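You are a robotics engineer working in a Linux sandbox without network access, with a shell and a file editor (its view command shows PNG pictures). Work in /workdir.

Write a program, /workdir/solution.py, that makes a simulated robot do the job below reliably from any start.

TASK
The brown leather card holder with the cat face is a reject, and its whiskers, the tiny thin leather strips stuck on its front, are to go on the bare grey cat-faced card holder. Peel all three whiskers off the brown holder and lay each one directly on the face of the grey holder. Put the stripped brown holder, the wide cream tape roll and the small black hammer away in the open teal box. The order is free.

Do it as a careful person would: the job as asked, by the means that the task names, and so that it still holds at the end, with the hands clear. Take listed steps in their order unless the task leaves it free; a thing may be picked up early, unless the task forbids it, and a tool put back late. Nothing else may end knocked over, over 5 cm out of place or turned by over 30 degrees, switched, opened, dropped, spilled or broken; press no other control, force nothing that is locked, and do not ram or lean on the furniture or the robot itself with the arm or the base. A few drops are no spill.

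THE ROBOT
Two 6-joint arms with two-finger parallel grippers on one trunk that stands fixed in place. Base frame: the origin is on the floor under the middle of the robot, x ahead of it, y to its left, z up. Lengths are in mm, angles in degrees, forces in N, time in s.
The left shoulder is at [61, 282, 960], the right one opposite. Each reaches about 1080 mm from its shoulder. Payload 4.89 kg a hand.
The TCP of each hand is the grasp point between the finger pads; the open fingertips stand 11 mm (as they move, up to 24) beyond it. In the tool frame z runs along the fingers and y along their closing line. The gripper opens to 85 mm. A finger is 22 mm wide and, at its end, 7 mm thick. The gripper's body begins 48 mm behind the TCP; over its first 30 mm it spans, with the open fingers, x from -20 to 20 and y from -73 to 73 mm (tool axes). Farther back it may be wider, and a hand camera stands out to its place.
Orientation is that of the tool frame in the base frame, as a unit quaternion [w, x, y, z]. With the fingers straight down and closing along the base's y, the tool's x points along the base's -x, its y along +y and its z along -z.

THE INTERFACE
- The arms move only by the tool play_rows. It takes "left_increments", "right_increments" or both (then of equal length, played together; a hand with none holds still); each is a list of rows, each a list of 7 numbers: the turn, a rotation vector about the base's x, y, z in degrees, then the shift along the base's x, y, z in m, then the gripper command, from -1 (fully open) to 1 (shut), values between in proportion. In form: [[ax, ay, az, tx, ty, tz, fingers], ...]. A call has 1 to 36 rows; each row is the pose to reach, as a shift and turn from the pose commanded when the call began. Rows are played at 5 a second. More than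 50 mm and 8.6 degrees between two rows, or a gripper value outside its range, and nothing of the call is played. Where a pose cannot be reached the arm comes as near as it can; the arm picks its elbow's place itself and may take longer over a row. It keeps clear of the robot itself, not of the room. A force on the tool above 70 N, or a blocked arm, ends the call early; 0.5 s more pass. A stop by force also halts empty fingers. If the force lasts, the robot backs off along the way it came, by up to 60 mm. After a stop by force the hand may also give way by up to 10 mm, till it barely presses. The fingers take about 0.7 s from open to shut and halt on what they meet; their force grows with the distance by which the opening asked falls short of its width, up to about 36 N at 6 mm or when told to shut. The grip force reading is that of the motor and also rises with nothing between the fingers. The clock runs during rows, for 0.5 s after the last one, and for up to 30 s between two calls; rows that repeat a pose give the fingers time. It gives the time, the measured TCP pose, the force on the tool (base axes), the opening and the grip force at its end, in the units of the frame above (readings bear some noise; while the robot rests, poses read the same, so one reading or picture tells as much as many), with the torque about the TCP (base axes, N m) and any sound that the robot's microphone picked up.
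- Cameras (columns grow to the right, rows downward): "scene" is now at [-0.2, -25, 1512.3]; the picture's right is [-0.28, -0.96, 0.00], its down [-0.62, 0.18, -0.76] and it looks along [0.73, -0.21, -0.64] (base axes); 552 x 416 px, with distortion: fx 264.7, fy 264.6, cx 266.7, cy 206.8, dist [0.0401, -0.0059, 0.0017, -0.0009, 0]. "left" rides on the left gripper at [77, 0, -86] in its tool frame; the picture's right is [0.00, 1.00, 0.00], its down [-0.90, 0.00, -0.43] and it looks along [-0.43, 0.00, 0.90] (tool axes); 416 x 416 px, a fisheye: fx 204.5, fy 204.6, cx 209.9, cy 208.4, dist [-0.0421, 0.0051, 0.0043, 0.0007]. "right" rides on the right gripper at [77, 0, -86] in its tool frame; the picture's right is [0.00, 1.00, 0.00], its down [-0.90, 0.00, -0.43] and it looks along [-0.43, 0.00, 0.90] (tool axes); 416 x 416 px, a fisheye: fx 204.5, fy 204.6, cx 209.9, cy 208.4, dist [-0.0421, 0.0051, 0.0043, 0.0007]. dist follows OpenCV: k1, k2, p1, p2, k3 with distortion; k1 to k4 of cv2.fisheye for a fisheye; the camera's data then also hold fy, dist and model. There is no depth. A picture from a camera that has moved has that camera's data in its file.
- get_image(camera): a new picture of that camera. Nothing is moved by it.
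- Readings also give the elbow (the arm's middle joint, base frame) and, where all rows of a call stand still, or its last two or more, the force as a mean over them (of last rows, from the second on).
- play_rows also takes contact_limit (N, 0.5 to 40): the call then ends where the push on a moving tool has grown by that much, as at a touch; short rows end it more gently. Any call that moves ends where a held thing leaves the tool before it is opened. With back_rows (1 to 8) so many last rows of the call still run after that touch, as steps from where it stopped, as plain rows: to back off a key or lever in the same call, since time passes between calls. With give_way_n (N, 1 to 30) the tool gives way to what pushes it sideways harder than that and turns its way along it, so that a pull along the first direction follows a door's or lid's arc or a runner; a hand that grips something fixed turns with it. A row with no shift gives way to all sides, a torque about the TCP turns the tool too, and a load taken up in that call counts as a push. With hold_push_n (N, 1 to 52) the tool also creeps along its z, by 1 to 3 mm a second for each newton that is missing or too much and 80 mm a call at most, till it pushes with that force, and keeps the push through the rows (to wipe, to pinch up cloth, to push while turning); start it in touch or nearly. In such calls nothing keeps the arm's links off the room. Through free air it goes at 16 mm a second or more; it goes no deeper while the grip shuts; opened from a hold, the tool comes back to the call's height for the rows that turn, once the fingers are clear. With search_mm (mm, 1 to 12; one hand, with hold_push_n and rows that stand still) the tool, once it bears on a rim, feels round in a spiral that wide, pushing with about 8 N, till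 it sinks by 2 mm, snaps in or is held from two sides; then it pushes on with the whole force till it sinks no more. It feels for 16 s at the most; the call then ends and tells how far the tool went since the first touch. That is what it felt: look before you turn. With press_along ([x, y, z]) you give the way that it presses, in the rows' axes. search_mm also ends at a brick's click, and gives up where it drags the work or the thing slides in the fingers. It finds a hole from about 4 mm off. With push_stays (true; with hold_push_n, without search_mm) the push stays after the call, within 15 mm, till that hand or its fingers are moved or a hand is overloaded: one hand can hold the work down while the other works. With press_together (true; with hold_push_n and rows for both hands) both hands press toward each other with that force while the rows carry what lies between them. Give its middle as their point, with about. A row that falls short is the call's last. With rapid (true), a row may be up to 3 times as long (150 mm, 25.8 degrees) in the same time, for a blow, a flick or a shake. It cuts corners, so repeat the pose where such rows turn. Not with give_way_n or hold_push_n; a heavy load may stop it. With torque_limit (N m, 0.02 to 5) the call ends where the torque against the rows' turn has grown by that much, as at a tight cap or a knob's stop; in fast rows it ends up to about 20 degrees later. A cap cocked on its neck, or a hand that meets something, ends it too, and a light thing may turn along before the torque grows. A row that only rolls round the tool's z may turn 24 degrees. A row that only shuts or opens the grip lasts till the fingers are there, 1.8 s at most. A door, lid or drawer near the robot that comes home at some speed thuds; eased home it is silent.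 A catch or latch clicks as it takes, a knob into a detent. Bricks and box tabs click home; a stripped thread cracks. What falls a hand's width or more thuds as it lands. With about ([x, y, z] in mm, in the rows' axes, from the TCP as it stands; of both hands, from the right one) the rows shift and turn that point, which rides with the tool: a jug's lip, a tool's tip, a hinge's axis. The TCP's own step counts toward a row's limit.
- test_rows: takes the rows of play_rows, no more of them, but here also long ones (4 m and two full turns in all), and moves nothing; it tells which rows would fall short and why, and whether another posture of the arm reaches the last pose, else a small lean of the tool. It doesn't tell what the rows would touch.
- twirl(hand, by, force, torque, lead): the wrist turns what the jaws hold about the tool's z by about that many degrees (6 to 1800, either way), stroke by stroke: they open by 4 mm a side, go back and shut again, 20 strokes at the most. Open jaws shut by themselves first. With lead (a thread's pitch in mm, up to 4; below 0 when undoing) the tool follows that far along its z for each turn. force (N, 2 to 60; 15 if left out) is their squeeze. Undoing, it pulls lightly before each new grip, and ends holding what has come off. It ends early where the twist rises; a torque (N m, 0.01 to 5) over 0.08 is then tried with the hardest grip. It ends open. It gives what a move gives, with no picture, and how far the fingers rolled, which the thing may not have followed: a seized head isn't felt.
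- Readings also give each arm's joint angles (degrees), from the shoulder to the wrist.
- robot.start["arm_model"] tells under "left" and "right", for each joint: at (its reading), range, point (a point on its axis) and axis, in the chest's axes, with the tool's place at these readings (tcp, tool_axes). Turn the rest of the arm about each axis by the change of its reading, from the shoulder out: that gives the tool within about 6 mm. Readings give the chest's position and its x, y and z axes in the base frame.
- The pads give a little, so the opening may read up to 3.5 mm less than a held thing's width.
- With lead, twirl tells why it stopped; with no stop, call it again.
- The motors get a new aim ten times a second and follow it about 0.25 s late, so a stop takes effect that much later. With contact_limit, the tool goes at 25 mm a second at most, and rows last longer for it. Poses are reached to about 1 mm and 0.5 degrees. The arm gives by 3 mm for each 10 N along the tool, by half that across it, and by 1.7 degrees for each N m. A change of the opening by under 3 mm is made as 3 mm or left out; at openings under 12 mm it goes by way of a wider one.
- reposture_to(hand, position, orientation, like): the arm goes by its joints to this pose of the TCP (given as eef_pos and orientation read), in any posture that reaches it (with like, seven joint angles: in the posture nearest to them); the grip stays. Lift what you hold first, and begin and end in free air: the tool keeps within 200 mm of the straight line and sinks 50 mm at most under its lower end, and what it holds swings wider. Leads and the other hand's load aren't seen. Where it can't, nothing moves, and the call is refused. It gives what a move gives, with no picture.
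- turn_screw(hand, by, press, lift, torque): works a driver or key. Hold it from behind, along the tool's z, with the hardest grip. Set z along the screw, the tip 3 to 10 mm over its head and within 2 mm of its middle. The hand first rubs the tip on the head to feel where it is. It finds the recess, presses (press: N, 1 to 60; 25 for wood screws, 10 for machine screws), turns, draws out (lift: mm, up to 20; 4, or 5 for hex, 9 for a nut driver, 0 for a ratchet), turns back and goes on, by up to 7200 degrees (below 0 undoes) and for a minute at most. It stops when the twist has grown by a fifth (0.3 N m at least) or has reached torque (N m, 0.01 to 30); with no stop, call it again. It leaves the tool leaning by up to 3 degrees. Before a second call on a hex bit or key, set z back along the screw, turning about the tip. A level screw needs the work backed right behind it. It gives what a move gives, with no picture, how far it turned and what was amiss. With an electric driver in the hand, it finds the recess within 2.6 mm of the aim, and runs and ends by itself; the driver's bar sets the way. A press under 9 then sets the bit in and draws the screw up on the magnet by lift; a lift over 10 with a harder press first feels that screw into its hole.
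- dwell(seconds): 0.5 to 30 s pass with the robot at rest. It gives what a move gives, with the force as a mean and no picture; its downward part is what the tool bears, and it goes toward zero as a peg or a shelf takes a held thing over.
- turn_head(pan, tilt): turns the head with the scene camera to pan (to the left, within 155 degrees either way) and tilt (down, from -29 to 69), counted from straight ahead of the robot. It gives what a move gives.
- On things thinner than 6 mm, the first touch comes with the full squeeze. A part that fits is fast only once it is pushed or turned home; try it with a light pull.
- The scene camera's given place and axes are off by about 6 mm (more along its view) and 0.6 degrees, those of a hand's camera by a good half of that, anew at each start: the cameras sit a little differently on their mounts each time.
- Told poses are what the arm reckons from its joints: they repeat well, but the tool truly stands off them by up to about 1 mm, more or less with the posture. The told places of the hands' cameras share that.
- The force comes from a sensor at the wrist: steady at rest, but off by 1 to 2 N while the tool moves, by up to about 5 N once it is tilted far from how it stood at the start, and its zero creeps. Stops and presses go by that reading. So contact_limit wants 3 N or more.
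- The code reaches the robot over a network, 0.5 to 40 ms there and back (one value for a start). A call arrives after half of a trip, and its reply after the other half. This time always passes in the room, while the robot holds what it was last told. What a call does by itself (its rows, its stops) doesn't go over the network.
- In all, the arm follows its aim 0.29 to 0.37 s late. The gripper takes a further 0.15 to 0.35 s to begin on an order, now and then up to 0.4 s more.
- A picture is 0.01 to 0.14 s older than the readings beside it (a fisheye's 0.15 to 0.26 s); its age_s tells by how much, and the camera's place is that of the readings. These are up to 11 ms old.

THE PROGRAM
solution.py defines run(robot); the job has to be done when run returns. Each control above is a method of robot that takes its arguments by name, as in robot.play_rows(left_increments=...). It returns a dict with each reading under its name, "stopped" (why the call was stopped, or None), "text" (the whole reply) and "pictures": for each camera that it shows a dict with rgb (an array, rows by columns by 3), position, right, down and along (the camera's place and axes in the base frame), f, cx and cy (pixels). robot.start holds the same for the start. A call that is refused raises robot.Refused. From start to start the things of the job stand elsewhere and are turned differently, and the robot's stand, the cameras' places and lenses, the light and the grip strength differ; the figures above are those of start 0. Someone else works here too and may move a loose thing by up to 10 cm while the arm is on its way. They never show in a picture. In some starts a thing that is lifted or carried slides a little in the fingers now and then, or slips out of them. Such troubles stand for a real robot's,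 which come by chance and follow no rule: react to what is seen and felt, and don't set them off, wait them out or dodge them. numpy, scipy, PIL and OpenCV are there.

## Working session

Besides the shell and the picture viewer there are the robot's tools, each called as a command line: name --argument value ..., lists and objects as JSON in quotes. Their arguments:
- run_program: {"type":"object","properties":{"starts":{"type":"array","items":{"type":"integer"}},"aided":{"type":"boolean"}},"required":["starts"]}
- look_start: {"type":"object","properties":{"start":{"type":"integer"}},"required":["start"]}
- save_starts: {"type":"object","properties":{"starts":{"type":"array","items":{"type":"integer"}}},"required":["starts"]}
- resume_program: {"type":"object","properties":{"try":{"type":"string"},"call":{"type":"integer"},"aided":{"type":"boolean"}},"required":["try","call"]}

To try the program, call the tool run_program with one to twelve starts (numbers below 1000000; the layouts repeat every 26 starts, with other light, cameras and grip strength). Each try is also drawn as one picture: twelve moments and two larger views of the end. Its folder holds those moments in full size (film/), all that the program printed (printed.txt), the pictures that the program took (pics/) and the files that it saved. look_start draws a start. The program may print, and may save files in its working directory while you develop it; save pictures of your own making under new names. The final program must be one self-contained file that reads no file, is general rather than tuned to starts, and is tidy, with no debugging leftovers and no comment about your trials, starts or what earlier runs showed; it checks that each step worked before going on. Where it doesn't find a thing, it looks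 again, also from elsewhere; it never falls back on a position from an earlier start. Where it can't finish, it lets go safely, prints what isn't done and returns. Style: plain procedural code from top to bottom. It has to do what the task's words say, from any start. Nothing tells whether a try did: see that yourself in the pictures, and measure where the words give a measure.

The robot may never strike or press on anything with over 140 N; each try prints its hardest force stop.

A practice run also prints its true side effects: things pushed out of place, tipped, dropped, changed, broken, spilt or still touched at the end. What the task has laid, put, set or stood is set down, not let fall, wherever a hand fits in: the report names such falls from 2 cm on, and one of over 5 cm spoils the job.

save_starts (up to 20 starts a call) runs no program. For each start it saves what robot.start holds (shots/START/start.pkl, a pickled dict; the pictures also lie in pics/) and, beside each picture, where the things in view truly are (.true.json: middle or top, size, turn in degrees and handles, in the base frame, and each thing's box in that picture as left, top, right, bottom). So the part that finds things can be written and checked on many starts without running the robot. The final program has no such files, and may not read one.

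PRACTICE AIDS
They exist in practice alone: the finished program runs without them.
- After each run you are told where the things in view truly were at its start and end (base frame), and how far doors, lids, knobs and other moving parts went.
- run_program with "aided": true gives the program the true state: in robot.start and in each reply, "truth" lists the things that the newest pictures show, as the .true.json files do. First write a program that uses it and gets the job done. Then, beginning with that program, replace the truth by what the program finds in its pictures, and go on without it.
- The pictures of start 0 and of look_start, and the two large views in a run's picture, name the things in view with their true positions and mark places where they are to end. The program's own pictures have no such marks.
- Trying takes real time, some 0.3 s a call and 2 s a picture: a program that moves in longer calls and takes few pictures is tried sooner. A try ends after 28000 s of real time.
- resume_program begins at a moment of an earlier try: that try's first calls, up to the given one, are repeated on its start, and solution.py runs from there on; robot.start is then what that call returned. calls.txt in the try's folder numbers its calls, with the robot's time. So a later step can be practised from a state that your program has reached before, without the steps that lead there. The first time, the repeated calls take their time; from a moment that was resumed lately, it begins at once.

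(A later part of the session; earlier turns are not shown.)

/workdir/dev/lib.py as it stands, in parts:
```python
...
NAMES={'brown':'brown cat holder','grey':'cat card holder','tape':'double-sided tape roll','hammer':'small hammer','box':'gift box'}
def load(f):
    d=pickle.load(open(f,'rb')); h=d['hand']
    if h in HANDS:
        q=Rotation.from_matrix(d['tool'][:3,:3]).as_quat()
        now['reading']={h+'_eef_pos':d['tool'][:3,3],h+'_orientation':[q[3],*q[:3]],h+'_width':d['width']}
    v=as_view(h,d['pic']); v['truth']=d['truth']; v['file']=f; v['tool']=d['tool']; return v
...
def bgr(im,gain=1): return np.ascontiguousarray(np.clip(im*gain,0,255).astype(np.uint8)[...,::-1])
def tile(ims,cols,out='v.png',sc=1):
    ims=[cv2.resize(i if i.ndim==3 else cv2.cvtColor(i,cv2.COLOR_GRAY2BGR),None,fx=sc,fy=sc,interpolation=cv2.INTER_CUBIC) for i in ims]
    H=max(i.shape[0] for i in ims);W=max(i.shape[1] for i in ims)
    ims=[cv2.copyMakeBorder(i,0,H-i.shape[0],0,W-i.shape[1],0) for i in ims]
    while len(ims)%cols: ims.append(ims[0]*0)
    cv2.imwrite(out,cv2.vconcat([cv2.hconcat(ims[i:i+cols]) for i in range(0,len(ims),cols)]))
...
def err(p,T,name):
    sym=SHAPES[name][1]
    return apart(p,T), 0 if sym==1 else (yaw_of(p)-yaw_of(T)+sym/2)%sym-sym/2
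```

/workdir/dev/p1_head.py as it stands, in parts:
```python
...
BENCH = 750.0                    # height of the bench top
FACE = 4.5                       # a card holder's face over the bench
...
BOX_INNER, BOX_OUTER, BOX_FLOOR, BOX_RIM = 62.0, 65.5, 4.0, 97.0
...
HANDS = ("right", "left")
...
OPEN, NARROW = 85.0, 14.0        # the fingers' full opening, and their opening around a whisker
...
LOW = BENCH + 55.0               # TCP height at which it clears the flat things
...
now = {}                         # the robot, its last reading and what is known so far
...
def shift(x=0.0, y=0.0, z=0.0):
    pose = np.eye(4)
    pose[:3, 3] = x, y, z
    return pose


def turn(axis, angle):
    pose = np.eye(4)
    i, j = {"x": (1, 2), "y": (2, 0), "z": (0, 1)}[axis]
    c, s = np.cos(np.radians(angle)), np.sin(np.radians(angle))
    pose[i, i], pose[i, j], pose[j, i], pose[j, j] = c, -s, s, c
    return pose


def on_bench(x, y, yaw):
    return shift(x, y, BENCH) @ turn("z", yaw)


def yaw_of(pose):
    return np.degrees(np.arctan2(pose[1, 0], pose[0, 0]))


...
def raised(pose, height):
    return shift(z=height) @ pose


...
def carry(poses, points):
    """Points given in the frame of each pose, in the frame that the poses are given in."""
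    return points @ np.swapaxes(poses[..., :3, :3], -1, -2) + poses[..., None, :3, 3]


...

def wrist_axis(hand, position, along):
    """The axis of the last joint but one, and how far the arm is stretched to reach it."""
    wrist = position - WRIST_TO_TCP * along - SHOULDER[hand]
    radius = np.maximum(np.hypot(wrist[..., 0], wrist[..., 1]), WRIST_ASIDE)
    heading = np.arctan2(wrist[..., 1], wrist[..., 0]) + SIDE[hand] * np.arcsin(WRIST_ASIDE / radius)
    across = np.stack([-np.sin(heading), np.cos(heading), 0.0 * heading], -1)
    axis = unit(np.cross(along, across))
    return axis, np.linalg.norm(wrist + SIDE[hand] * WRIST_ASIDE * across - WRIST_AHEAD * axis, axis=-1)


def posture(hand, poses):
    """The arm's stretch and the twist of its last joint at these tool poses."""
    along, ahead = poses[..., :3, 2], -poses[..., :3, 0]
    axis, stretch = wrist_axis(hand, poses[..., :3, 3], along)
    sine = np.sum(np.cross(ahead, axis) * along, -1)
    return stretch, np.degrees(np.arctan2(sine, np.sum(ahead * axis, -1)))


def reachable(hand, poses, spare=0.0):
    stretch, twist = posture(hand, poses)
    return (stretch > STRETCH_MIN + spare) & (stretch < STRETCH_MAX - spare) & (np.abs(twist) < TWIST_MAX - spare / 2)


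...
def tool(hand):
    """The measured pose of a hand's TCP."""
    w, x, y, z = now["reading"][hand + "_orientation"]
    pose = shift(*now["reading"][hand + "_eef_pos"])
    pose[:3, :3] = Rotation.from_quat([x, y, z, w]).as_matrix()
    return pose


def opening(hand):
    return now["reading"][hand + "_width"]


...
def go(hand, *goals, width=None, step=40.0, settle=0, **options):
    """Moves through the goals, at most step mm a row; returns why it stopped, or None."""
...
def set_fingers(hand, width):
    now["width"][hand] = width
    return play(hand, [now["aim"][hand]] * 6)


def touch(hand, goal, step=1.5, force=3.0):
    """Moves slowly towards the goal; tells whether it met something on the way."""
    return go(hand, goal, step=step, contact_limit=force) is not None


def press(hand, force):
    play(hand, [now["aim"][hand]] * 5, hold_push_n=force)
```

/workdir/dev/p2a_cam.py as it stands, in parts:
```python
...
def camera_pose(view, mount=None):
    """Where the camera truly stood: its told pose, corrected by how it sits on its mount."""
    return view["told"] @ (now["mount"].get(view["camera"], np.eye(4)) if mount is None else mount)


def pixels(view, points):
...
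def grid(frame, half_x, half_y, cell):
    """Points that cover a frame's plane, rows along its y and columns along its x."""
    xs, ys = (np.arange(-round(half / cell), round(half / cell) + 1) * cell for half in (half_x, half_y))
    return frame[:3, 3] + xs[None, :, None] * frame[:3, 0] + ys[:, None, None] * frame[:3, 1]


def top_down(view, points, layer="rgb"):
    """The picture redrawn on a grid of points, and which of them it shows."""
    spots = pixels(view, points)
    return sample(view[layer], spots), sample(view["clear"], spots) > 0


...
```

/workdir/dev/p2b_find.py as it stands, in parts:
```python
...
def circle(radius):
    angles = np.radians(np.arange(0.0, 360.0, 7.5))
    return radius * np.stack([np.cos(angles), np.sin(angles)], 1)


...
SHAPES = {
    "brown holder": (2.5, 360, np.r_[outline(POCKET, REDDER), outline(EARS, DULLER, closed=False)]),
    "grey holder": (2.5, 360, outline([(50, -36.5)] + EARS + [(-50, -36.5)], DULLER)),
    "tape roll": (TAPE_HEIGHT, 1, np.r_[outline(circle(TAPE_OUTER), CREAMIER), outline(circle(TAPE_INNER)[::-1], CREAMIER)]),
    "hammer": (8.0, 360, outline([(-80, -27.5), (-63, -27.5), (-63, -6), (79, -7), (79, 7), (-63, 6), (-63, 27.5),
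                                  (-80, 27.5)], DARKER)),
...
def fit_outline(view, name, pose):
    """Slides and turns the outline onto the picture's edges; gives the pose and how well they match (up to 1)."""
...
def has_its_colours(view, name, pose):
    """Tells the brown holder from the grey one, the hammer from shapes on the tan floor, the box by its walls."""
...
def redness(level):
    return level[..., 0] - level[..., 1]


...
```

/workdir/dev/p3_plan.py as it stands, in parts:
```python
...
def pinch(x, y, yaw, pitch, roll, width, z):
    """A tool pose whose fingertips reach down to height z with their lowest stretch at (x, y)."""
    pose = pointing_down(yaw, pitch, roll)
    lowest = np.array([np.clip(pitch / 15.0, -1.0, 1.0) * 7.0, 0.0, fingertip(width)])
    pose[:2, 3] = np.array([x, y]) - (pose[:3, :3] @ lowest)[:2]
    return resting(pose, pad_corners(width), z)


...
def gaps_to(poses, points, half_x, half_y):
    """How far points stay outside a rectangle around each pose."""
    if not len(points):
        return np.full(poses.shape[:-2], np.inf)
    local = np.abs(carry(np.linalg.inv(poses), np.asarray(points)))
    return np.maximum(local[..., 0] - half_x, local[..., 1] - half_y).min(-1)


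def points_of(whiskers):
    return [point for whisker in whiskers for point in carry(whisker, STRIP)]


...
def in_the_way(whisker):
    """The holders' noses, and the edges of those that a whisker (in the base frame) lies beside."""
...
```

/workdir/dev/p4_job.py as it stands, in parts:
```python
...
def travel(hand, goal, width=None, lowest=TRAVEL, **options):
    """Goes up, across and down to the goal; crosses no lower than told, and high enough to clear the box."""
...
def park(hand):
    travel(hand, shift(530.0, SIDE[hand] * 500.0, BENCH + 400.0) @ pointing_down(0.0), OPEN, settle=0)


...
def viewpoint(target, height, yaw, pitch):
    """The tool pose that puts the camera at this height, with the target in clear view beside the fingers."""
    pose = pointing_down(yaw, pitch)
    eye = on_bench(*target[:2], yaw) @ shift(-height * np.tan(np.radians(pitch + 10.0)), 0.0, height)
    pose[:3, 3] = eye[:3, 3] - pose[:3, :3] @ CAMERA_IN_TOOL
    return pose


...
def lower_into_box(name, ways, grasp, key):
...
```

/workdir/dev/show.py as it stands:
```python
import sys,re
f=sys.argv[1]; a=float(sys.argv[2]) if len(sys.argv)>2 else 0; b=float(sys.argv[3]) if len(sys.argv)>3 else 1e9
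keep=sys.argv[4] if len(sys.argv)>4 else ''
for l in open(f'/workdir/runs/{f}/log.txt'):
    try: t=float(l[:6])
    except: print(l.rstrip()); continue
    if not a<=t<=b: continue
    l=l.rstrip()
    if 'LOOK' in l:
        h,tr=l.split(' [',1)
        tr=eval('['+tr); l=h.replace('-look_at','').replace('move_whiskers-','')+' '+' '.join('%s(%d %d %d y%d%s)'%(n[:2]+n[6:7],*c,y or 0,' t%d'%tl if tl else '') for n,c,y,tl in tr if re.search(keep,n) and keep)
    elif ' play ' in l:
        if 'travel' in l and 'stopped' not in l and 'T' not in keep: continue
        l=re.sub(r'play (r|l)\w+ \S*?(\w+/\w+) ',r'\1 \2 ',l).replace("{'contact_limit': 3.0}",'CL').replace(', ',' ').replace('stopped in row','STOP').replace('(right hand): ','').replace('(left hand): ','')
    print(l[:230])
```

```bash
cd /workdir; cat > dev/x_grip.py <<'E'

import pickle
def wh_truth(hand, tag=None):
    r = now["robot"].get_image(camera=hand)
    if tag: pickle.dump({"pic": r["pictures"][hand]}, open(tag + ".pkl", "wb"))
    return [t for t in r["truth"] if "whisker" in t["name"]], [t for t in r["truth"] if t["name"] == "brown cat holder"]
VARIANTS = [(0, 0.0, 3.0), (0, 2.5, 3.0), (12, 0.0, 3.0), (12, 1.2, 3.0), (0, 0.0, 8.0), (7, 0.0, 3.0)]
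def run(robot):
    now.clear()
    now.update(robot=robot, reading=robot.start, mount={}, surveys={}, failed=[], stowed=[], bench=shift(z=BENCH), hand="right")
    now.update({"taken from": None, "aim": {hand: tool(hand) for hand in HANDS}, "width": dict.fromkeys(HANDS, OPEN)})
    now["views"] = []
    hand = "right"; park("left")
    t = [t for t in robot.start["truth"] if t["name"] == "brown cat holder"][0]
    H = on_bench(*t["centre"][:2], t["yaw"]); seed = int(t["centre"][0] + t["centre"][1]) // 7
    for trial in range(6):
        x, cmd, force = VARIANTS[(trial + seed) % len(VARIANTS)]
        travel(hand, viewpoint(H[:3, 3], 150, yaw_of(H), 0), OPEN)
        W, B = wh_truth(hand); H = on_bench(*B[0]["centre"][:2], B[0]["yaw"]); now["brown holder"] = H; now["grey holder"] = on_bench(0, 0, 0)
        W = [shift(*w["centre"][:2], BENCH + FACE) @ turn("z", w["yaw"]) for w in W if w["centre"][2] > 754.5]
        opts = []
        for i, w in enumerate(W):
            for sx in (1, -1):
                for flip in (0, 180):
                    p = w @ pinch(sx * x, 0, flip, 0, 0, NARROW, 0)
                    gap = gaps_to(p, points_of(W[:i] + W[i + 1:]) + in_the_way(w), 11, 13.5)
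                    y = (np.linalg.inv(H) @ p)[1, 3]
                    if gap > 0 and reachable(hand, p, 4): opts.append((max(y, 0) + abs(posture(hand, p)[1] - posture(hand, now["aim"][hand])[1]) / 50 + 5 * ((i + trial) % 2), p))
        if not opts: print("no option"); continue
        pick = min(opts, key=lambda o: o[0])[1]
        travel(hand, raised(pick, 8), NARROW, lowest=LOW)
        touch(hand, raised(pick, -8)); press(hand, force); set_fingers(hand, cmd)
        r = now["reading"]; out = ["x%d cmd%.1f F%d z%.1f w%.1f g%.0f:" % (x, cmd, force, r["right_eef_pos"][2], r["right_width"], r["right_grip_force"])]
        t0 = r["time_s"]; s = go(hand, raised(now["aim"][hand], 8), step=2.5, settle=1); base = now["aim"][hand]
        for k in range(6):
            if s or opening(hand) < 1: out.append("SLIP %.1f" % (now["reading"]["time_s"] - t0)); break
            W, _ = wh_truth(hand, "t%d_%d" % (trial, k) if k in (0, 5) else None); T = tool(hand)
            w = min(W, key=lambda w: np.linalg.norm(np.array(w["centre"]) - T[:3, 3])) if W else None
            if w: out.append("%s t%d h%d w%.1f;" % (np.round((np.array(w["centre"]) - T[:3, 3]) @ T[:3, :3]).astype(int).tolist(), w["tilt"], w["foot_top_z"][1] - w["foot_top_z"][0], opening(hand)))
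            if k < 5: s = go(hand, raised(base, 30), shift(0, 50, 30) @ base, raised(base, 30), base, settle=12)
        print(" ".join(out))
        if opening(hand) > 1:
            touch(hand, raised(pick, -4)); go(hand, raised(now["aim"][hand], 0.8))
        set_fingers(hand, 13.0); go(hand, raised(now["aim"][hand], 12), step=4)
E
cat dev/p1_head.py dev/p2a_cam.py dev/p2b_find.py dev/p3_plan.py dev/p4_job.py dev/x_grip.py > solution.py
```

```text
(no output)
```

run_program --starts '[13,14,10,6]' --aided true

```text
start 13: the program ran to its end; ended at 251 s after 125 calls; force stops 0; side effects: none; picture: runs/013_start13/film.png
truly, at the start (base frame, mm): cat card holder middle [685.0, 22.0, 753.0], turned -59.0 degrees; brown cat holder middle [574.0, 150.0, 753.0], turned -45.0 degrees; double-sided tape roll middle [738.0, 178.0, 762.0], turned -45.0 degrees; small hammer middle [876.0, -165.0, 758.0], turned 19.0 degrees; folded leather liner sheet middle [649.0, 413.0, 759.0], its own corners [[411.0, 439.0, 758.0], [413.0, 436.0, 757.0], [628.0, 651.0, 757.0], [626.0, 654.0, 759.0]], 52% lying open; folded faux leather middle [662.0, 408.0, 758.0], its own corners [[529.0, 328.0, 761.0], [411.0, 434.0, 754.0], [628.0, 651.0, 755.0], [626.0, 654.0, 761.0]], 59% lying open; faux leather sheet middle [659.0, 413.0, 753.0], its own corners [[427.0, 444.0, 753.0], [687.0, 171.0, 753.0], [893.0, 387.0, 753.0], [631.0, 648.0, 753.0]], 100% lying open; faux leather sheet middle [660.0, 411.0, 751.0], its own corners [[427.0, 444.0, 751.0], [686.0, 167.0, 751.0], [895.0, 385.0, 751.0], [631.0, 648.0, 751.0]], 100% lying open; leather offcut middle [463.0, 274.0, 752.0], turned -45.0 degrees; leather offcut middle [422.0, 315.0,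 751.0], turned -45.0 degrees; leather offcut middle [447.0, 272.0, 752.0], turned -45.0 degrees; leather offcut middle [451.0, 256.0, 752.0], turned -45.0 degrees; leather offcut middle [410.0, 280.0, 751.0], turned -45.0 degrees; leather offcut middle [428.0, 258.0, 750.0], turned -45.0 degrees; leather offcut middle [388.0, 307.0, 751.0], turned -45.0 degrees; tape liner scrap middle [390.0, 296.0, 752.0], turned -45.0 degrees
truly, at the end (base frame, mm): crooked brown whisker middle [579.0, 120.0, 756.0], turned 4.0 degrees; cat card holder middle [685.0, 22.0, 753.0], turned -59.0 degrees; brown whisker middle [557.0, 171.0, 756.0], turned -66.0 degrees; brown whisker middle [544.0, 162.0, 756.0], turned -164.0 degrees; brown cat holder middle [573.0, 152.0, 753.0], turned -44.0 degrees; double-sided tape roll middle [738.0, 178.0, 762.0], turned -45.0 degrees; small hammer middle [876.0, -165.0, 758.0], turned 19.0 degrees; brown nose middle [568.0, 147.0, 755.0], turned -44.0 degrees; leather crumb middle [493.0, 244.0, 750.0], turned -45.0 degrees; leather crumb middle [453.0, 230.0, 750.0], turned -45.0 degrees; tape liner scrap middle [468.0, 254.0, 751.0], turned -44.0 degrees; leather offcut middle [451.0, 256.0, 752.0], turned -45.0 degrees; leather sliver middle [419.0, 215.0, 750.0], turned -45.0 degrees; leather offcut middle [463.0, 274.0, 752.0], turned -45.0 degrees; leather sliver middle [446.0, 258.0, 755.0], turned -45.0 degrees; leather sliver middle [414.0, 222.0, 751.0], turned -45.0 degrees
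truly, parts that move: table drawer slides from 0 (shut) to 280 (open) mm: 0 at the start, 0 to 0 on the way, 0 at the end
x0 cmd2.5 F3 z778.4 w3.6 g24: [-1, 0, 22] t5 h4 w3.6; [0, 1, 22] t5 h4 w3.6; [0, 1, 22] t5 h4 w3.6; [0, 0, 22] t6 h4 w3.6; [0, 0, 22] t6 h4 w3.6; [0, 0, 22] t6 h4 w3.6;
x12 cmd0.0 F3 z778.5 w3.1 g4: [-12, 2, 24] t3 h5 w3.1; [-12, 2, 23] t3 h4 w3.1; [-12, 2, 23] t3 h4 w3.1; [-13, 2, 24] t3 h4 w3.1; [-12, 2, 23] t3 h4 w3.1; [-12, 2, 23] t3 h4 w3.1;
x12 cmd1.2 F3 z778.3 w3.1 g24: [-12, 2, 23] t3 h4 w3.1; [-12, 2, 23] t3 h4 w3.1; [-11, 3, 23] t4 h5 w3.1; [-11, 2, 23] t4 h5 w3.1; [-12, 3, 23] t4 h4 w3.1; [-12, 2, 23] t4 h5 w3.1;
x0 cmd0.0 F8 z778.4 w3.6 g3: [1, 0, 23] t1 h4 w3.6; [0, 0, 22] t1 h3 w3.6; [1, 0, 23] t1 h3 w3.6; [0, 1, 22] t2 h3 w3.6; [0, 1, 23] t2 h4 w3.6; [0, 0, 22] t2 h3 w3.6;
x7 cmd0.0 F3 z778.4 w3.1 g24: [-6, 2, 23] t4 h4 w3.1; [-6, 2, 24] t4 h5 w3.1; [-6, 2, 23] t4 h5 w3.1; [-6, 2, 23] t4 h6 w3.1; [-6, 2, 24] t4 h5 w3.1; [-6, 3, 23] t4 h6 w3.1;
x0 cmd0.0 F3 z778.4 w4.3 g2: SLIP 1.7

start 14: the program ran to its end; ended at 262 s after 138 calls; force stops 0; side effects: none; picture: runs/013_start14/film.png
truly, at the start (base frame, mm): cat card holder middle [614.0, -119.0, 753.0], turned -59.0 degrees; brown cat holder middle [503.0, 8.0, 753.0], turned -45.0 degrees; double-sided tape roll middle [667.0, 37.0, 762.0], turned -45.0 degrees; small hammer middle [804.0, -304.0, 758.0], turned -129.0 degrees; folded leather liner sheet middle [578.0, 272.0, 759.0], its own corners [[340.0, 298.0, 758.0], [342.0, 294.0, 757.0], [558.0, 510.0, 757.0], [555.0, 513.0, 759.0]], 52% lying open; folded faux leather middle [591.0, 267.0, 758.0], its own corners [[459.0, 187.0, 761.0], [341.0, 293.0, 754.0], [558.0, 510.0, 755.0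], [555.0, 513.0, 761.0]], 59% lying open; faux leather sheet middle [589.0, 271.0, 753.0], its own corners [[356.0, 302.0, 753.0], [616.0, 30.0, 753.0], [822.0, 245.0, 753.0], [561.0, 507.0, 753.0]], 100% lying open; faux leather sheet middle [589.0, 270.0, 751.0], its own corners [[357.0, 303.0, 751.0], [616.0, 26.0, 751.0], [824.0, 244.0, 751.0], [561.0, 507.0, 751.0]], 100% lying open; leather offcut middle [395.0, 143.0, 751.0], turned -45.0 degrees; leather offcut middle [392.0, 132.0, 752.0], turned -45.0 degrees; leather offcut middle [376.0, 130.0, 752.0], turned -45.0 degrees; leather offcut middle [381.0, 114.0, 752.0], turned -45.0 degrees; leather offcut middle [351.0, 174.0, 751.0], turned -45.0 degrees; leather offcut middle [357.0, 117.0, 750.0], turned -45.0 degrees; leather sliver middle [347.0, 129.0, 751.0], turned -45.0 degrees; gift box middle [767.0, -81.0, 798.0], turned -45.0 degrees
truly, at the end (base frame, mm): crooked brown whisker middle [510.0, -21.0, 756.0], turned 4.0 degrees; cat card holder middle [614.0, -119.0, 753.0], turned -59.0 degrees; brown whisker middle [487.0, 30.0, 756.0], turned -66.0 degrees; brown whisker middle [475.0, 20.0, 756.0], turned -162.0 degrees; brown cat holder middle [503.0, 11.0, 753.0], turned -44.0 degrees; double-sided tape roll middle [667.0, 37.0, 762.0], turned -45.0 degrees; small hammer middle [804.0, -304.0, 758.0], turned -129.0 degrees; brown nose middle [498.0, 5.0, 755.0], turned -44.0 degrees; leather crumb middle [423.0, 102.0, 750.0], turned -45.0 degrees; leather crumb middle [404.0, 92.0, 750.0], turned -45.0 degrees; leather crumb middle [382.0, 88.0, 750.0], turned -45.0 degrees; tape liner scrap middle [397.0, 112.0, 751.0], turned -44.0 degrees; leather crumb middle [411.0, 134.0,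 750.0], turned -45.0 degrees; leather offcut middle [381.0, 114.0, 752.0], turned -45.0 degrees; leather sliver middle [348.0, 73.0, 750.0], turned -45.0 degrees; leather offcut middle [392.0, 132.0, 752.0], turned -45.0 degrees
truly, parts that move: table drawer slides from 0 (shut) to 280 (open) mm: 0 at the start, 0 to 0 on the way, 0 at the end
x0 cmd2.5 F3 z778.5 w3.1 g34: [0, 0, 23] t10 h5 w3.1; [0, 0, 22] t11 h4 w3.1; [0, 0, 22] t11 h5 w3.1; [-1, -1, 23] t11 h5 w3.1; [0, 0, 23] t11 h5 w3.1; [-1, 0, 23] t12 h5 w3.1;
x12 cmd0.0 F3 z778.3 w3.1 g35: [-13, 3, 23] t7 h6 w3.1; [-12, 2, 23] t8 h6 w3.1; [-12, 3, 24] t8 h7 w3.1; [-13, 3, 23] t8 h6 w3.1; [-13, 2, 24] t8 h6 w3.1; [-13, 2, 23] t8 h7 w3.1;
x12 cmd1.2 F3 z778.1 w3.1 g35: [-12, 2, 23] t4 h5 w3.1; [-12, 2, 23] t5 h5 w3.1; [-12, 2, 23] t5 h5 w3.1; [-12, 2, 23] t5 h5 w3.1; [-11, 2, 23] t5 h5 w3.1; [-12, 2, 23] t5 h5 w3.1;
x0 cmd0.0 F8 z778.2 w3.1 g35: [0, 0, 22] t10 h4 w3.1; [-1, 0, 22] t12 h5 w3.1; [0, 0, 23] t12 h4 w3.1; [0, 0, 23] t12 h4 w3.1; [1, 0, 23] t10 h4 w3.1; [0, 1, 23] t10 h4 w3.1;
x7 cmd0.0 F3 z778.5 w3.1 g35: [-8, 2, 23] t5 h6 w3.1; [-8, 3, 23] t5 h5 w3.1; [-8, 2, 23] t5 h5 w3.1; [-8, 2, 23] t5 h6 w3.1; [-8, 3, 23] t6 h6 w3.1; [-8, 3, 23] t6 h6 w3.1;
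x0 cmd0.0 F3 z778.3 w3.6 g19: [0, 0, 23] t5 h4 w3.6; [0, 0, 23] t20 h5 w3.1; [0, 0, 23] t20 h5 w2.9; [1, 0, 23] t18 h5 w2.9; [0, 1, 23] t18 h5 w2.9; [0, 0, 23] t17 h5 w2.9;

start 10: the program ran to its end; ended at 266 s after 138 calls; force stops 0; side effects: none; picture: runs/013_start10/film.png
truly, at the start (base frame, mm): cat card holder middle [650.0, 58.0, 753.0], turned -59.0 degrees; brown cat holder middle [538.0, 185.0, 753.0], turned -45.0 degrees; double-sided tape roll middle [702.0, 214.0, 762.0], turned -45.0 degrees; small hammer middle [802.0, -140.0, 758.0], turned -144.0 degrees; leather offcut middle [428.0, 309.0, 752.0], turned -45.0 degrees; leather offcut middle [416.0, 291.0, 752.0], turned -45.0 degrees; leather offcut middle [431.0, 320.0, 751.0], turned -45.0 degrees; leather offcut middle [412.0, 307.0, 752.0], turned -45.0 degrees; leather offcut middle [392.0, 294.0, 750.0], turned -45.0 degrees; leather sliver middle [378.0, 258.0, 750.0], turned -45.0 degrees; leather offcut middle [375.0, 315.0, 751.0], turned -45.0 degrees; tape liner scrap middle [368.0, 320.0, 752.0], turned -44.0 degrees; leather offcut middle [386.0, 351.0, 751.0], turned -45.0 degrees; tape liner scrap middle [360.0, 316.0, 752.0], turned -45.0 degrees; thread wisp middle [353.0, 322.0, 750.0], turned -45.0 degrees; tape liner scrap middle [355.0, 331.0, 752.0], turned -45.0 degrees
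truly, at the end (base frame, mm): crooked brown whisker middle [550.0, 162.0, 756.0], turned 7.0 degrees; cat card holder middle [650.0, 58.0, 753.0], turned -59.0 degrees; brown whisker middle [522.0, 214.0, 756.0], turned -62.0 degrees; brown whisker middle [509.0, 200.0, 756.0], turned -169.0 degrees; brown cat holder middle [539.0, 196.0, 753.0], turned -40.0 degrees; double-sided tape roll middle [702.0, 214.0, 762.0], turned -45.0 degrees; small hammer middle [802.0, -140.0, 758.0], turned -144.0 degrees; brown nose middle [535.0, 191.0, 755.0], turned -40.0 degrees; leather nose middle [643.0, 54.0, 755.0], turned -59.0 degrees; leather crumb middle [458.0, 279.0, 750.0], turned -45.0 degrees; leather crumb middle [439.0, 269.0, 750.0], turned -45.0 degrees; leather crumb middle [417.0, 265.0, 750.0], turned -45.0 degrees; tape liner scrap middle [432.0, 289.0, 751.0], turned -44.0 degrees; leather offcut middle [416.0, 291.0, 752.0], turned -45.0 degrees; leather offcut middle [428.0, 309.0, 752.0], turned -45.0 degrees; leather sliver middle [411.0, 294.0, 755.0], turned -45.0 degrees
truly, parts that move: table drawer slides from 0 (shut) to 280 (open) mm: 0 at the start, 0 to 0 on the way, 0 at the end
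x0 cmd2.5 F3 z776.9 w3.7 g26: [0, 0, 21] t10 h5 w3.2; [-1, 1, 22] t10 h4 w3.2; [-1, 1, 21] t10 h4 w3.2; [-1, 1, 21] t11 h5 w3.2; [0, 0, 22] t10 h5 w3.2; [0, 0, 22] t10 h5 w3.2;
x12 cmd0.0 F3 z777.2 w3.7 g1: [-12, 2, 22] t2 h4 w3.2; [-12, 2, 22] t2 h4 w3.2; [-12, 2, 22] t2 h4 w3.2; [-12, 2, 22] t2 h4 w3.2; [-12, 2, 22] t2 h4 w3.2; [-12, 2, 22] t2 h4 w3.2;
x12 cmd1.2 F3 z777.2 w3.7 g25: [-11, 1, 22] t1 h4 w3.2; [-11, 1, 22] t1 h4 w3.2; [-12, 2, 22] t1 h4 w3.2; [-11, 2, 22] t1 h4 w3.2; [-11, 2, 23] t2 h4 w3.2; [-11, 2, 22] t2 h4 w3.2;
x0 cmd0.0 F8 z777.1 w3.7 g4: [-1, 0, 21] t5 h4 w3.7; [0, 1, 22] t6 h4 w3.7; [0, 0, 21] t6 h4 w3.7; [-1, 0, 22] t6 h5 w3.7; [0, 0, 21] t6 h4 w3.7; [0, 1, 22] t6 h4 w3.7;
x7 cmd0.0 F3 z777.2 w3.2 g25: [-7, 2, 22] t4 h5 w3.2; [-7, 2, 22] t5 h5 w3.2; [-7, 2, 22] t5 h6 w3.2; [-7, 2, 22] t5 h6 w3.2; [-7, 2, 22] t5 h5 w3.2; [-7, 2, 22] t5 h6 w3.2;
x0 cmd0.0 F3 z777.2 w3.2 g25: [-1, 0, 22] t8 h4 w3.2; [-1, 0, 22] t8 h4 w3.2; [-1, 0, 22] t9 h5 w3.2; [-1, 0, 22] t9 h5 w3.2; [-2, 0, 22] t10 h4 w3.2; [-2, 0, 22] t10 h4 w3.2;

start 6: the program ran to its end; ended at 264 s after 138 calls; force stops 0; side effects: none; picture: runs/013_start6/film.png
truly, at the start (base frame, mm): cat card holder middle [756.0, -119.0, 753.0], turned -59.0 degrees; brown cat holder middle [645.0, 8.0, 753.0], turned -45.0 degrees; double-sided tape roll middle [809.0, 37.0, 762.0], turned -45.0 degrees; small hammer middle [986.0, -358.0, 758.0], turned -120.0 degrees; leather offcut middle [534.0, 132.0, 752.0], turned -45.0 degrees; leather offcut middle [518.0, 130.0, 752.0], turned -45.0 degrees; leather offcut middle [522.0, 114.0, 752.0], turned -45.0 degrees; leather offcut middle [493.0, 174.0, 751.0], turned -45.0 degrees; leather offcut middle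 [498.0, 117.0, 750.0], turned -45.0 degrees; leather offcut middle [481.0, 138.0, 751.0], turned -45.0 degrees; tape liner scrap middle [461.0, 155.0, 752.0], turned -45.0 degrees; thread wisp middle [459.0, 145.0, 750.0], turned -45.0 degrees; folded leather liner sheet middle [720.0, 272.0, 759.0], its own corners [[481.0, 298.0, 758.0], [483.0, 294.0, 757.0], [699.0, 510.0, 757.0], [697.0, 513.0, 759.0]], 52% lying open
truly, at the end (base frame, mm): cat card holder middle [756.0, -119.0, 753.0], turned -59.0 degrees; brown whisker middle [614.0, 18.0, 756.0], turned -169.0 degrees; brown cat holder middle [645.0, 11.0, 753.0], turned -39.0 degrees; double-sided tape roll middle [809.0, 37.0, 762.0], turned -45.0 degrees; small hammer middle [986.0, -358.0, 758.0], turned -120.0 degrees; tape liner scrap middle [539.0, 112.0, 751.0], turned -44.0 degrees; leather offcut middle [522.0, 114.0, 752.0], turned -45.0 degrees; leather sliver middle [489.0, 73.0, 750.0], turned -45.0 degrees; leather sliver middle [484.0, 80.0, 751.0], turned -45.0 degrees; leather sliver middle [517.0, 117.0, 755.0], turned -45.0 degrees; leather offcut middle [534.0, 132.0, 752.0], turned -45.0 degrees; leather sliver middle [485.0, 81.0, 750.0], turned -45.0 degrees; leather offcut middle [537.0, 143.0, 751.0], turned -45.0 degrees; leather offcut middle [518.0, 130.0, 752.0], turned -45.0 degrees; leather offcut middle [498.0, 117.0, 750.0], turned -45.0 degrees; leather crumb middle [482.0, 111.0, 750.0], turned -45.0 degrees
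truly, parts that move: table drawer slides from 0 (shut) to 280 (open) mm: 0 at the start, 0 to 0 on the way, 0 at the end
x12 cmd1.2 F3 z778.5 w3.6 g22: [-11, 1, 23] t1 h4 w3.6; [-18, 20, 30] t0 h4 w3.1; [-18, 20, 29] t0 h4 w3.1; [-18, 20, 30] t0 h4 w3.1; [-18, 20, 30] t0 h4 w3.1; [-18, 20, 29] t0 h4 w3.1;
x0 cmd0.0 F8 z778.5 w2.7 g21: [1, -1, 23] t14 h5 w2.7; [1, -1, 23] t14 h5 w2.7; [1, -1, 23] t14 h5 w2.7; [1, -1, 23] t14 h5 w2.7; [1, -1, 23] t14 h5 w2.7; [1, -1, 23] t14 h5 w2.7;
x7 cmd0.0 F3 z778.5 w3.1 g21: [-17, 16, 29] t0 h4 w3.1; [-16, 16, 30] t0 h4 w3.1; [-17, 16, 30] t0 h4 w3.1; [-16, 16, 30] t0 h4 w3.1; [-17, 16, 30] t0 h4 w3.1; [-16, 16, 30] t0 h4 w3.1;
x0 cmd0.0 F3 z778.4 w3.6 g3: [-1, 0, 22] t1 h4 w3.6; [0, 0, 22] t1 h4 w3.6; [0, 0, 23] t2 h3 w3.6; [0, -1, 22] t2 h4 w3.6; [0, 0, 22] t2 h4 w3.6; [0, 0, 22] t2 h3 w3.6;
x0 cmd2.5 F3 z778.3 w3.1 g21: [1, 0, 23] t8 h5 w3.1; [1, 0, 23] t9 h5 w3.1; [1, -1, 23] t11 h5 w3.1; [1, 0, 23] t11 h5 w3.1; [0, 0, 23] t12 h5 w3.1; [1, -1, 23] t12 h5 w3.1;
x12 cmd0.0 F3 z778.5 w3.1 g4: [-12, 2, 23] t4 h4 w3.1; [-12, 2, 24] t4 h4 w3.1; [-13, 1, 24] t4 h4 w3.1; [-12, 2, 24] t4 h4 w3.1; [-13, 2, 24] t4 h4 w3.1; [-13, 1, 24] t4 h4 w3.1;
```

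```bash
cd /workdir; python3 - <<'E'
exec(open('dev/lib.py').read())
ims=[]
for s in (5,11,13,14,10,6):
    f=sorted(glob.glob(f'runs/012_start{s}/*lower_into_box.pkl'),key=lambda f:int(os.path.basename(f).split('_')[0]))
    f=[x for x in f if any(t['name']=='small hammer' and t.get('centre',[0,0,0])[2]>840 for t in pickle.load(open(x,'rb'))['truth'])][0]
    v=load(f); d=pickle.load(open(f,'rb')); now['mount']=d['now']['mount']; b=d['now']['box']
    im=bgr(v['rgb']*(0.5+0.5*v['clear'][...,None]))
    p=pixels(v,carry(b,np.insert(SHAPES['box'][2][:,:2],2,BOX_RIM,axis=1)))
    for q in p: cv2.circle(im,tuple(int(a) for a in q),1,(0,0,255),-1)
    ims.append(im)
    h=has_its_colours; has_its_colours=lambda *a:True
    pose,m=fit_outline(v,'box',b); has_its_colours=h
    level,seen=top_down(v,grid(raised(pose,BOX_RIM),52,52,4.0),'level'); ins=redness(level)[seen]
    print(s,'%.2f'%m,has_its_colours(v,'box',pose),err(pose,b,'box'),len(ins),np.percentile(ins,[3,6,10,50]) if len(ins) else '')
tile(ims,3,sc=1.25)
E
```

```text
5 0.04 False (np.float64(3.3986046187886743), np.float64(-4.959999999999994)) 33 [-0.01 -0.    0.    0.03]
11 0.42 True (np.float64(0.745600959541849), np.float64(0.5599999999999952)) 57 [-0.06 -0.05 -0.04 -0.01]
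13 0.33 True (np.float64(1.2500573150433842), np.float64(-0.7600000000000051)) 88 [-0.01 -0.01  0.    0.04]
14 0.88 True (np.float64(0.7433034373659841), np.float64(0.0)) 606 [0.03 0.03 0.04 0.06]
10 0.84 True (np.float64(0.9823441352194179), np.float64(-0.20000000000000284)) 618 [-0.01 -0.01  0.    0.03]
6 0.82 True (np.float64(0.0), np.float64(0.20000000000000284)) 721 [-0.09 -0.08 -0.08 -0.05]
```

View /workdir/v.png

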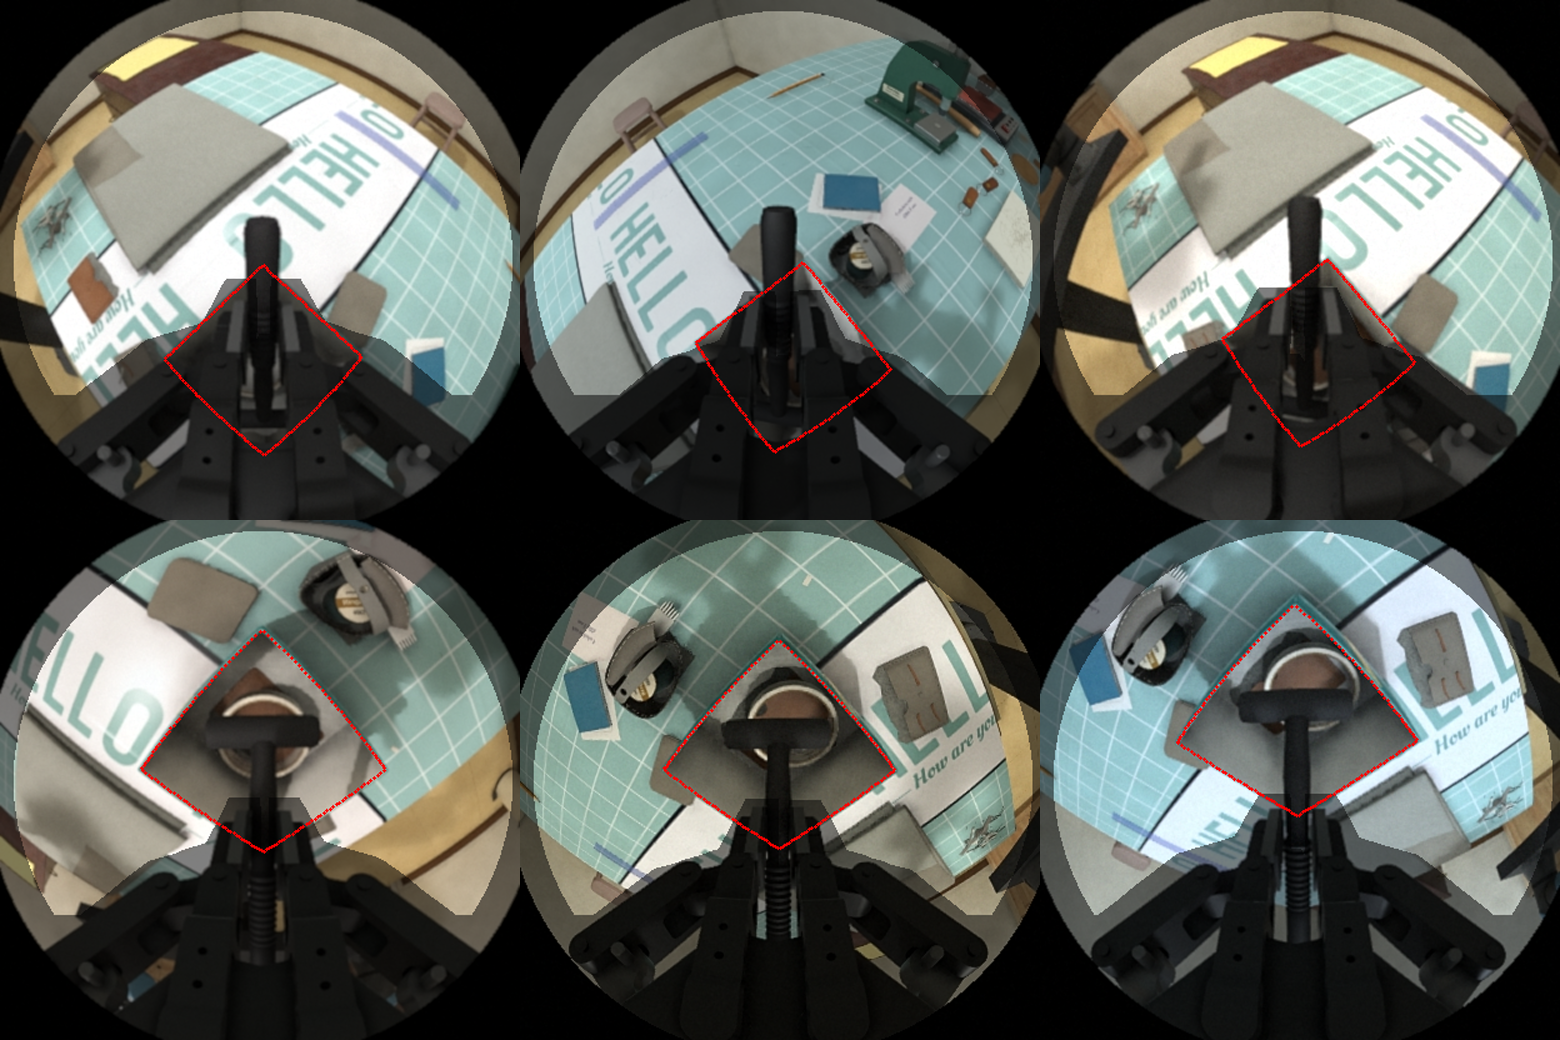

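```bash
cd /workdir; python3 dev/show.py 012_start10 120 140 'whi|crook' | grep -E 'strips|LOOK'| cut -c1-200; python3 dev/show.py 012_start10 255 620 'whi|crook' | grep -E 'strips|LOOK|TROU' | grep -v put_away | head -6 | cut -c1-200; python3 dev/show.py 012_start6 120 145 'whi|crook' | grep -E 'strips|LOOK'| cut -c1-200; python3 dev/show.py 012_start6 255 620 'whi|crook' | grep -E 'strips|LOOK|TROU' | grep -v put_away | head -4 | cut -c1-200
python3 - <<'E'
exec(open('dev/lib.py').read())
ims=[]
for f in sorted(glob.glob('runs/01[02]_start*/*put_away-locate*.pkl')):
    d=pickle.load(open(f,'rb')); b=[on_bench(*t.get('centre',t.get('top'))[:2],t['yaw']) for t in d['truth'] if t['name']=='gift box']
    if not b: continue
    b=b[0]; e=np.array(d['pic']['position'])
    if np.linalg.norm(e[:2]-b[:2,3])>110 or not 1030<e[2]<1100: continue
    v=load(f); now['mount']=d['now']['mount']
    ins=[t['name'][:2] for t in d['truth'] if t['name'] in NAMES.values() and t['name']!='gift box' and np.linalg.norm(np.array(t.get('centre',t.get('top'))[:2])-b[:2,3])<60]
    level,seen=top_down(v,grid(raised(b,BOX_RIM),58,58,1.0),'level')
    r=level[...,0]; top=np.percentile(r[seen],90)
    a=int(np.sum(seen&(r<top-1.25)))
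    im=bgr(top_down(v,grid(raised(b,BOX_RIM),68,68,0.8))[0]); cv2.putText(im,f[14:20]+str(a),(3,14),0,0.45,(0,0,255),1)
    if 'sm' in ins or ('do' in ins and 'br' in ins and len(ims)%2): ims.append(im)
tile(ims[:24],8,sc=1.1)
E
```

```text
 127.6 LOOK 19_lay_whisker-look_past crd(620 70 756 y-48) brw(634 82 792 y-55 t2) brw(658 30 756 y130)
 139.2 LOOK 20_s-whiskers_on_grey-locate-follow crd(620 70 756 y-48) brw(637 85 756 y-54) brw(658 30 756 y130)
 139.2   strips ['(26.9 -7.5 4.5 y-171)', '(-19.2 -17.6 4.5 y-178)', '(-21.4 4.6 4.5 y179)']
 521.9 LOOK 84_s-whiskers_on_grey-locate-follow crd(620 70 756 y-48) brw(637 85 756 y-54) brw(658 30 756 y130)
 521.9   strips ['(27.3 -6.6 4.5 y-171)', '(-18.5 -16.4 4.5 y-174)']
 556.8 LOOK 85_dropped_whiskers crd(620 70 756 y-48) brw(637 85 756 y-54) brw(658 30 756 y130)
 556.8   strips ['(659.7 28.6 0.0 y130)', '(626.8 63.6 0.0 y123)']
 562.9 LOOK 86_dropped_whiskers crd(620 70 756 y-48) brw(637 85 756 y-54) brw(658 30 756 y130)
 562.9   strips ['(640.8 84.3 0.0 y130)']
 129.6 LOOK 19_lay_whisker-look_past crd(727 -106 756 y-48) brw(768 -140 791 y-58 t7) brw(764 -147 756 y125)
 141.7 LOOK 20_s-whiskers_on_grey-locate-follow crd(727 -106 756 y-48) brw(744 -93 756 y-58) brw(764 -147 756 y125)
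 141.7   strips ['(25.5 -8.2 4.5 y-178)', '(-19.4 -16.5 4.5 y-179)', '(-20.5 3.8 4.5 y176)']
 569.5 LOOK 81_s-whiskers_on_grey-locate-follow crd(727 -106 756 y-48) brw(744 -93 756 y-58) brw(764 -147 756 y125)
 569.5   strips ['(25.0 -7.2 4.5 y-178)']
 575.2 LOOK 82_dropped_whiskers crd(727 -106 756 y-48) brw(744 -93 756 y-58) brw(764 -147 756 y125)
 575.2   strips ['(764.5 -147.4 0.0 y124)', '(732.9 -111.4 0.0 y126)']
```

View /workdir/v.png

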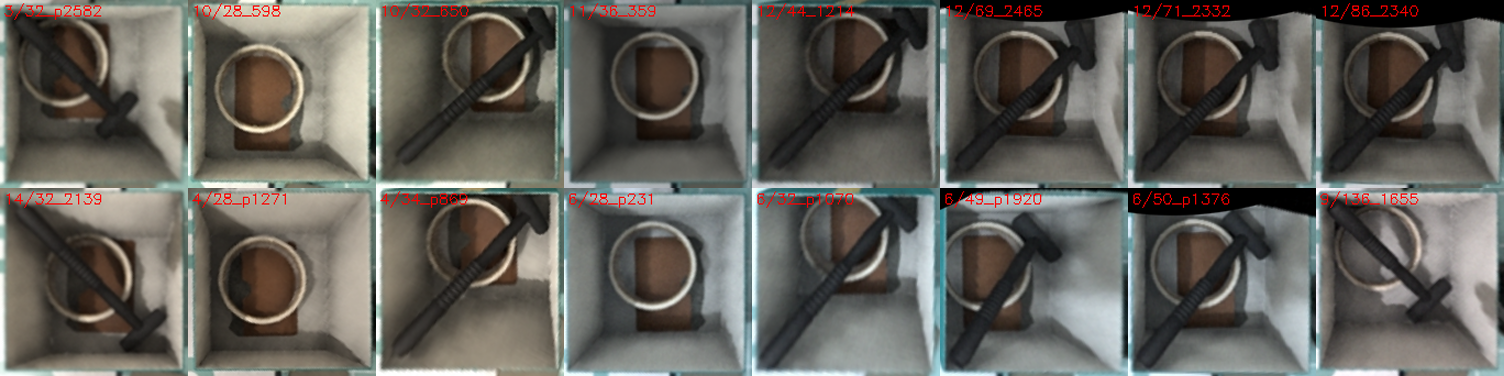

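```bash
cd /workdir; python3 dev/show.py 012_start13 350 420 'small' | cut -c1-210 | head -24
python3 - <<'E'
exec(open('dev/lib.py').read())
res={0:[],1:[]}
for f in sorted(glob.glob('runs/01[02]_start*/*put_away-locate*.pkl')):
    d=pickle.load(open(f,'rb')); b=[on_bench(*t.get('centre',t.get('top'))[:2],t['yaw']) for t in d['truth'] if t['name']=='gift box']
    if not b: continue
    b=b[0]; e=np.array(d['pic']['position'])
    if np.linalg.norm(e[:2]-b[:2,3])>130 or not 1000<e[2]<1160: continue
    v=load(f); now['mount']=d['now']['mount']
    ins=[t['name'][:2] for t in d['truth'] if t['name'] in NAMES.values() and t['name']!='gift box' and np.linalg.norm(np.array(t.get('centre',t.get('top'))[:2])-b[:2,3])<60]
    P=grid(shift(z=BOX_RIM),58,58,1.0)
    level,seen=top_down(v,carry(b,P),'level')
    eye=(np.linalg.inv(b)@camera_pose(v))[:3,3]
    wall=np.abs(eye+(P-eye)*(eye[2]-30)/(eye[2]-BOX_RIM))[...,:2].max(-1)>BOX_INNER
    g=level.mean(-1); g=np.where(seen,g,np.median(g[seen]))
    bh=cv2.morphologyEx(g,cv2.MORPH_BLACKHAT,np.ones((23,23),np.uint8))
    top=np.percentile(g[seen],90)
    res['sm' in ins].append([int(np.sum(seen&wall&(bh>t)&(g<top-u))) for t,u in ((0.3,0.8),(0.4,0.8),(0.4,0.9),(0.5,0.9))])
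for k in res: a=np.array(res[k]); print(k,len(a),a.min(0),np.median(a,0),a.max(0))
E
```

```text
 352.2 r recover/touch 16 CL [902.7 -163.3 777.9] goal [902.7 -164.0 776.0] tilt 12 F [-0.1 -0.2 0.6] T [0.05 -0.04 0.0] w 14.9 STOP 16 the force on the tool change
 354.6 r release/set_fingers 6  [902.7 -163.4 777.9] goal [902.7 -163.3 777.9] tilt 12 F [0.4 -0.4 0.4] T [0.03 0.03 0.01] w 25.9
 356.5 r recover/recover 6  [901.9 -163.7 919.5] goal [902.7 -163.3 920.0] tilt 12 F [-0.3 -0.2 0.0] T [0.01 -0.06 -0.03] w 25.9
 358.3 LOOK 41_put_away-follow smh(877 -168 758 y19)
 358.3   spot hammer (877.0 -167.4 750.0 y19) 0.95
 361.6 LOOK 42_put_away-take smh(877 -168 758 y19)
 361.6   still hammer (877.0 -167.4 750.0 y19) (877.7 -167.4 750.0 y19) 0.88 True
 362.9 r put_away/take 2  [902.2 -164.6 801.7] goal [903.0 -164.2 802.0] tilt 12 F [-0.1 -0.2 0.4] T [0.0 -0.05 -0.01] w 37.7
 366.2 r take/touch 13 CL [902.8 -164.7 778.1] goal [903.0 -164.2 778.0] tilt 12 F [0.2 -0.4 0.1] T [0.04 0.02 0.02] w 37.7
 368.5 r take/set_fingers 6  [902.8 -164.6 778.2] goal [903.0 -164.2 778.0] tilt 12 F [0.4 0.2 0.5] T [0.01 0.03 -0.03] w 14.9
 370.4 r put_away/take 6  [903.0 -164.5 802.8] goal [903.0 -164.2 803.0] tilt 12 F [0.1 -0.3 -2.2] T [0.07 -0.06 -0.02] w 14.9
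 375.4 LOOK 43_put_away-lower_into_box smh(836 65 925 y89 t45)
 375.4   spot box (890.4 70.9 750.0 y84) 0.24
 375.4 TROUBLE the box is not where it was
 384.0 r recover/touch 16 CL [902.6 -164.8 778.2] goal [903.0 -164.2 776.0] tilt 12 F [0.3 -0.6 -1.3] T [0.07 -0.04 0.0] w 14.9 STOP 16 the force on the tool change
 386.4 r release/set_fingers 6  [902.6 -164.8 778.2] goal [902.6 -164.8 778.2] tilt 12 F [0.5 -0.5 0.1] T [0.06 0.05 0.01] w 25.9
 388.3 r recover/recover 6  [903.2 -165.0 919.9] goal [902.6 -164.8 920.0] tilt 12 F [0.1 0.0 -0.4] T [0.0 0.02 -0.03] w 25.9
 390.1 LOOK 44_put_away-follow smh(877 -169 758 y19)
 390.1   spot hammer (877.7 -168.7 750.0 y19) 0.95
 393.3 LOOK 45_put_away-take smh(846 -121 758 y17)
 393.3   spot hammer (854.4 -135.4 750.0 y19) 0.44
 393.3 TROUBLE the hammer is not where it was
 395.3 r recover/recover 4  [903.6 -165.3 920.2] goal [903.4 -165.5 920.0] tilt 16 F [-0.3 0.3 -0.7] T [-0.03 -0.05 -0.04] w 37.9
 397.0 LOOK 46_put_away-follow smh(846 -121 758 y17)
0 21 [2 0 0 0] [164.  79.  33.   4.] [276 165 114  66]
1 39 [53 28 27  7] [337. 231. 228. 133.] [628 482 481 339]
```

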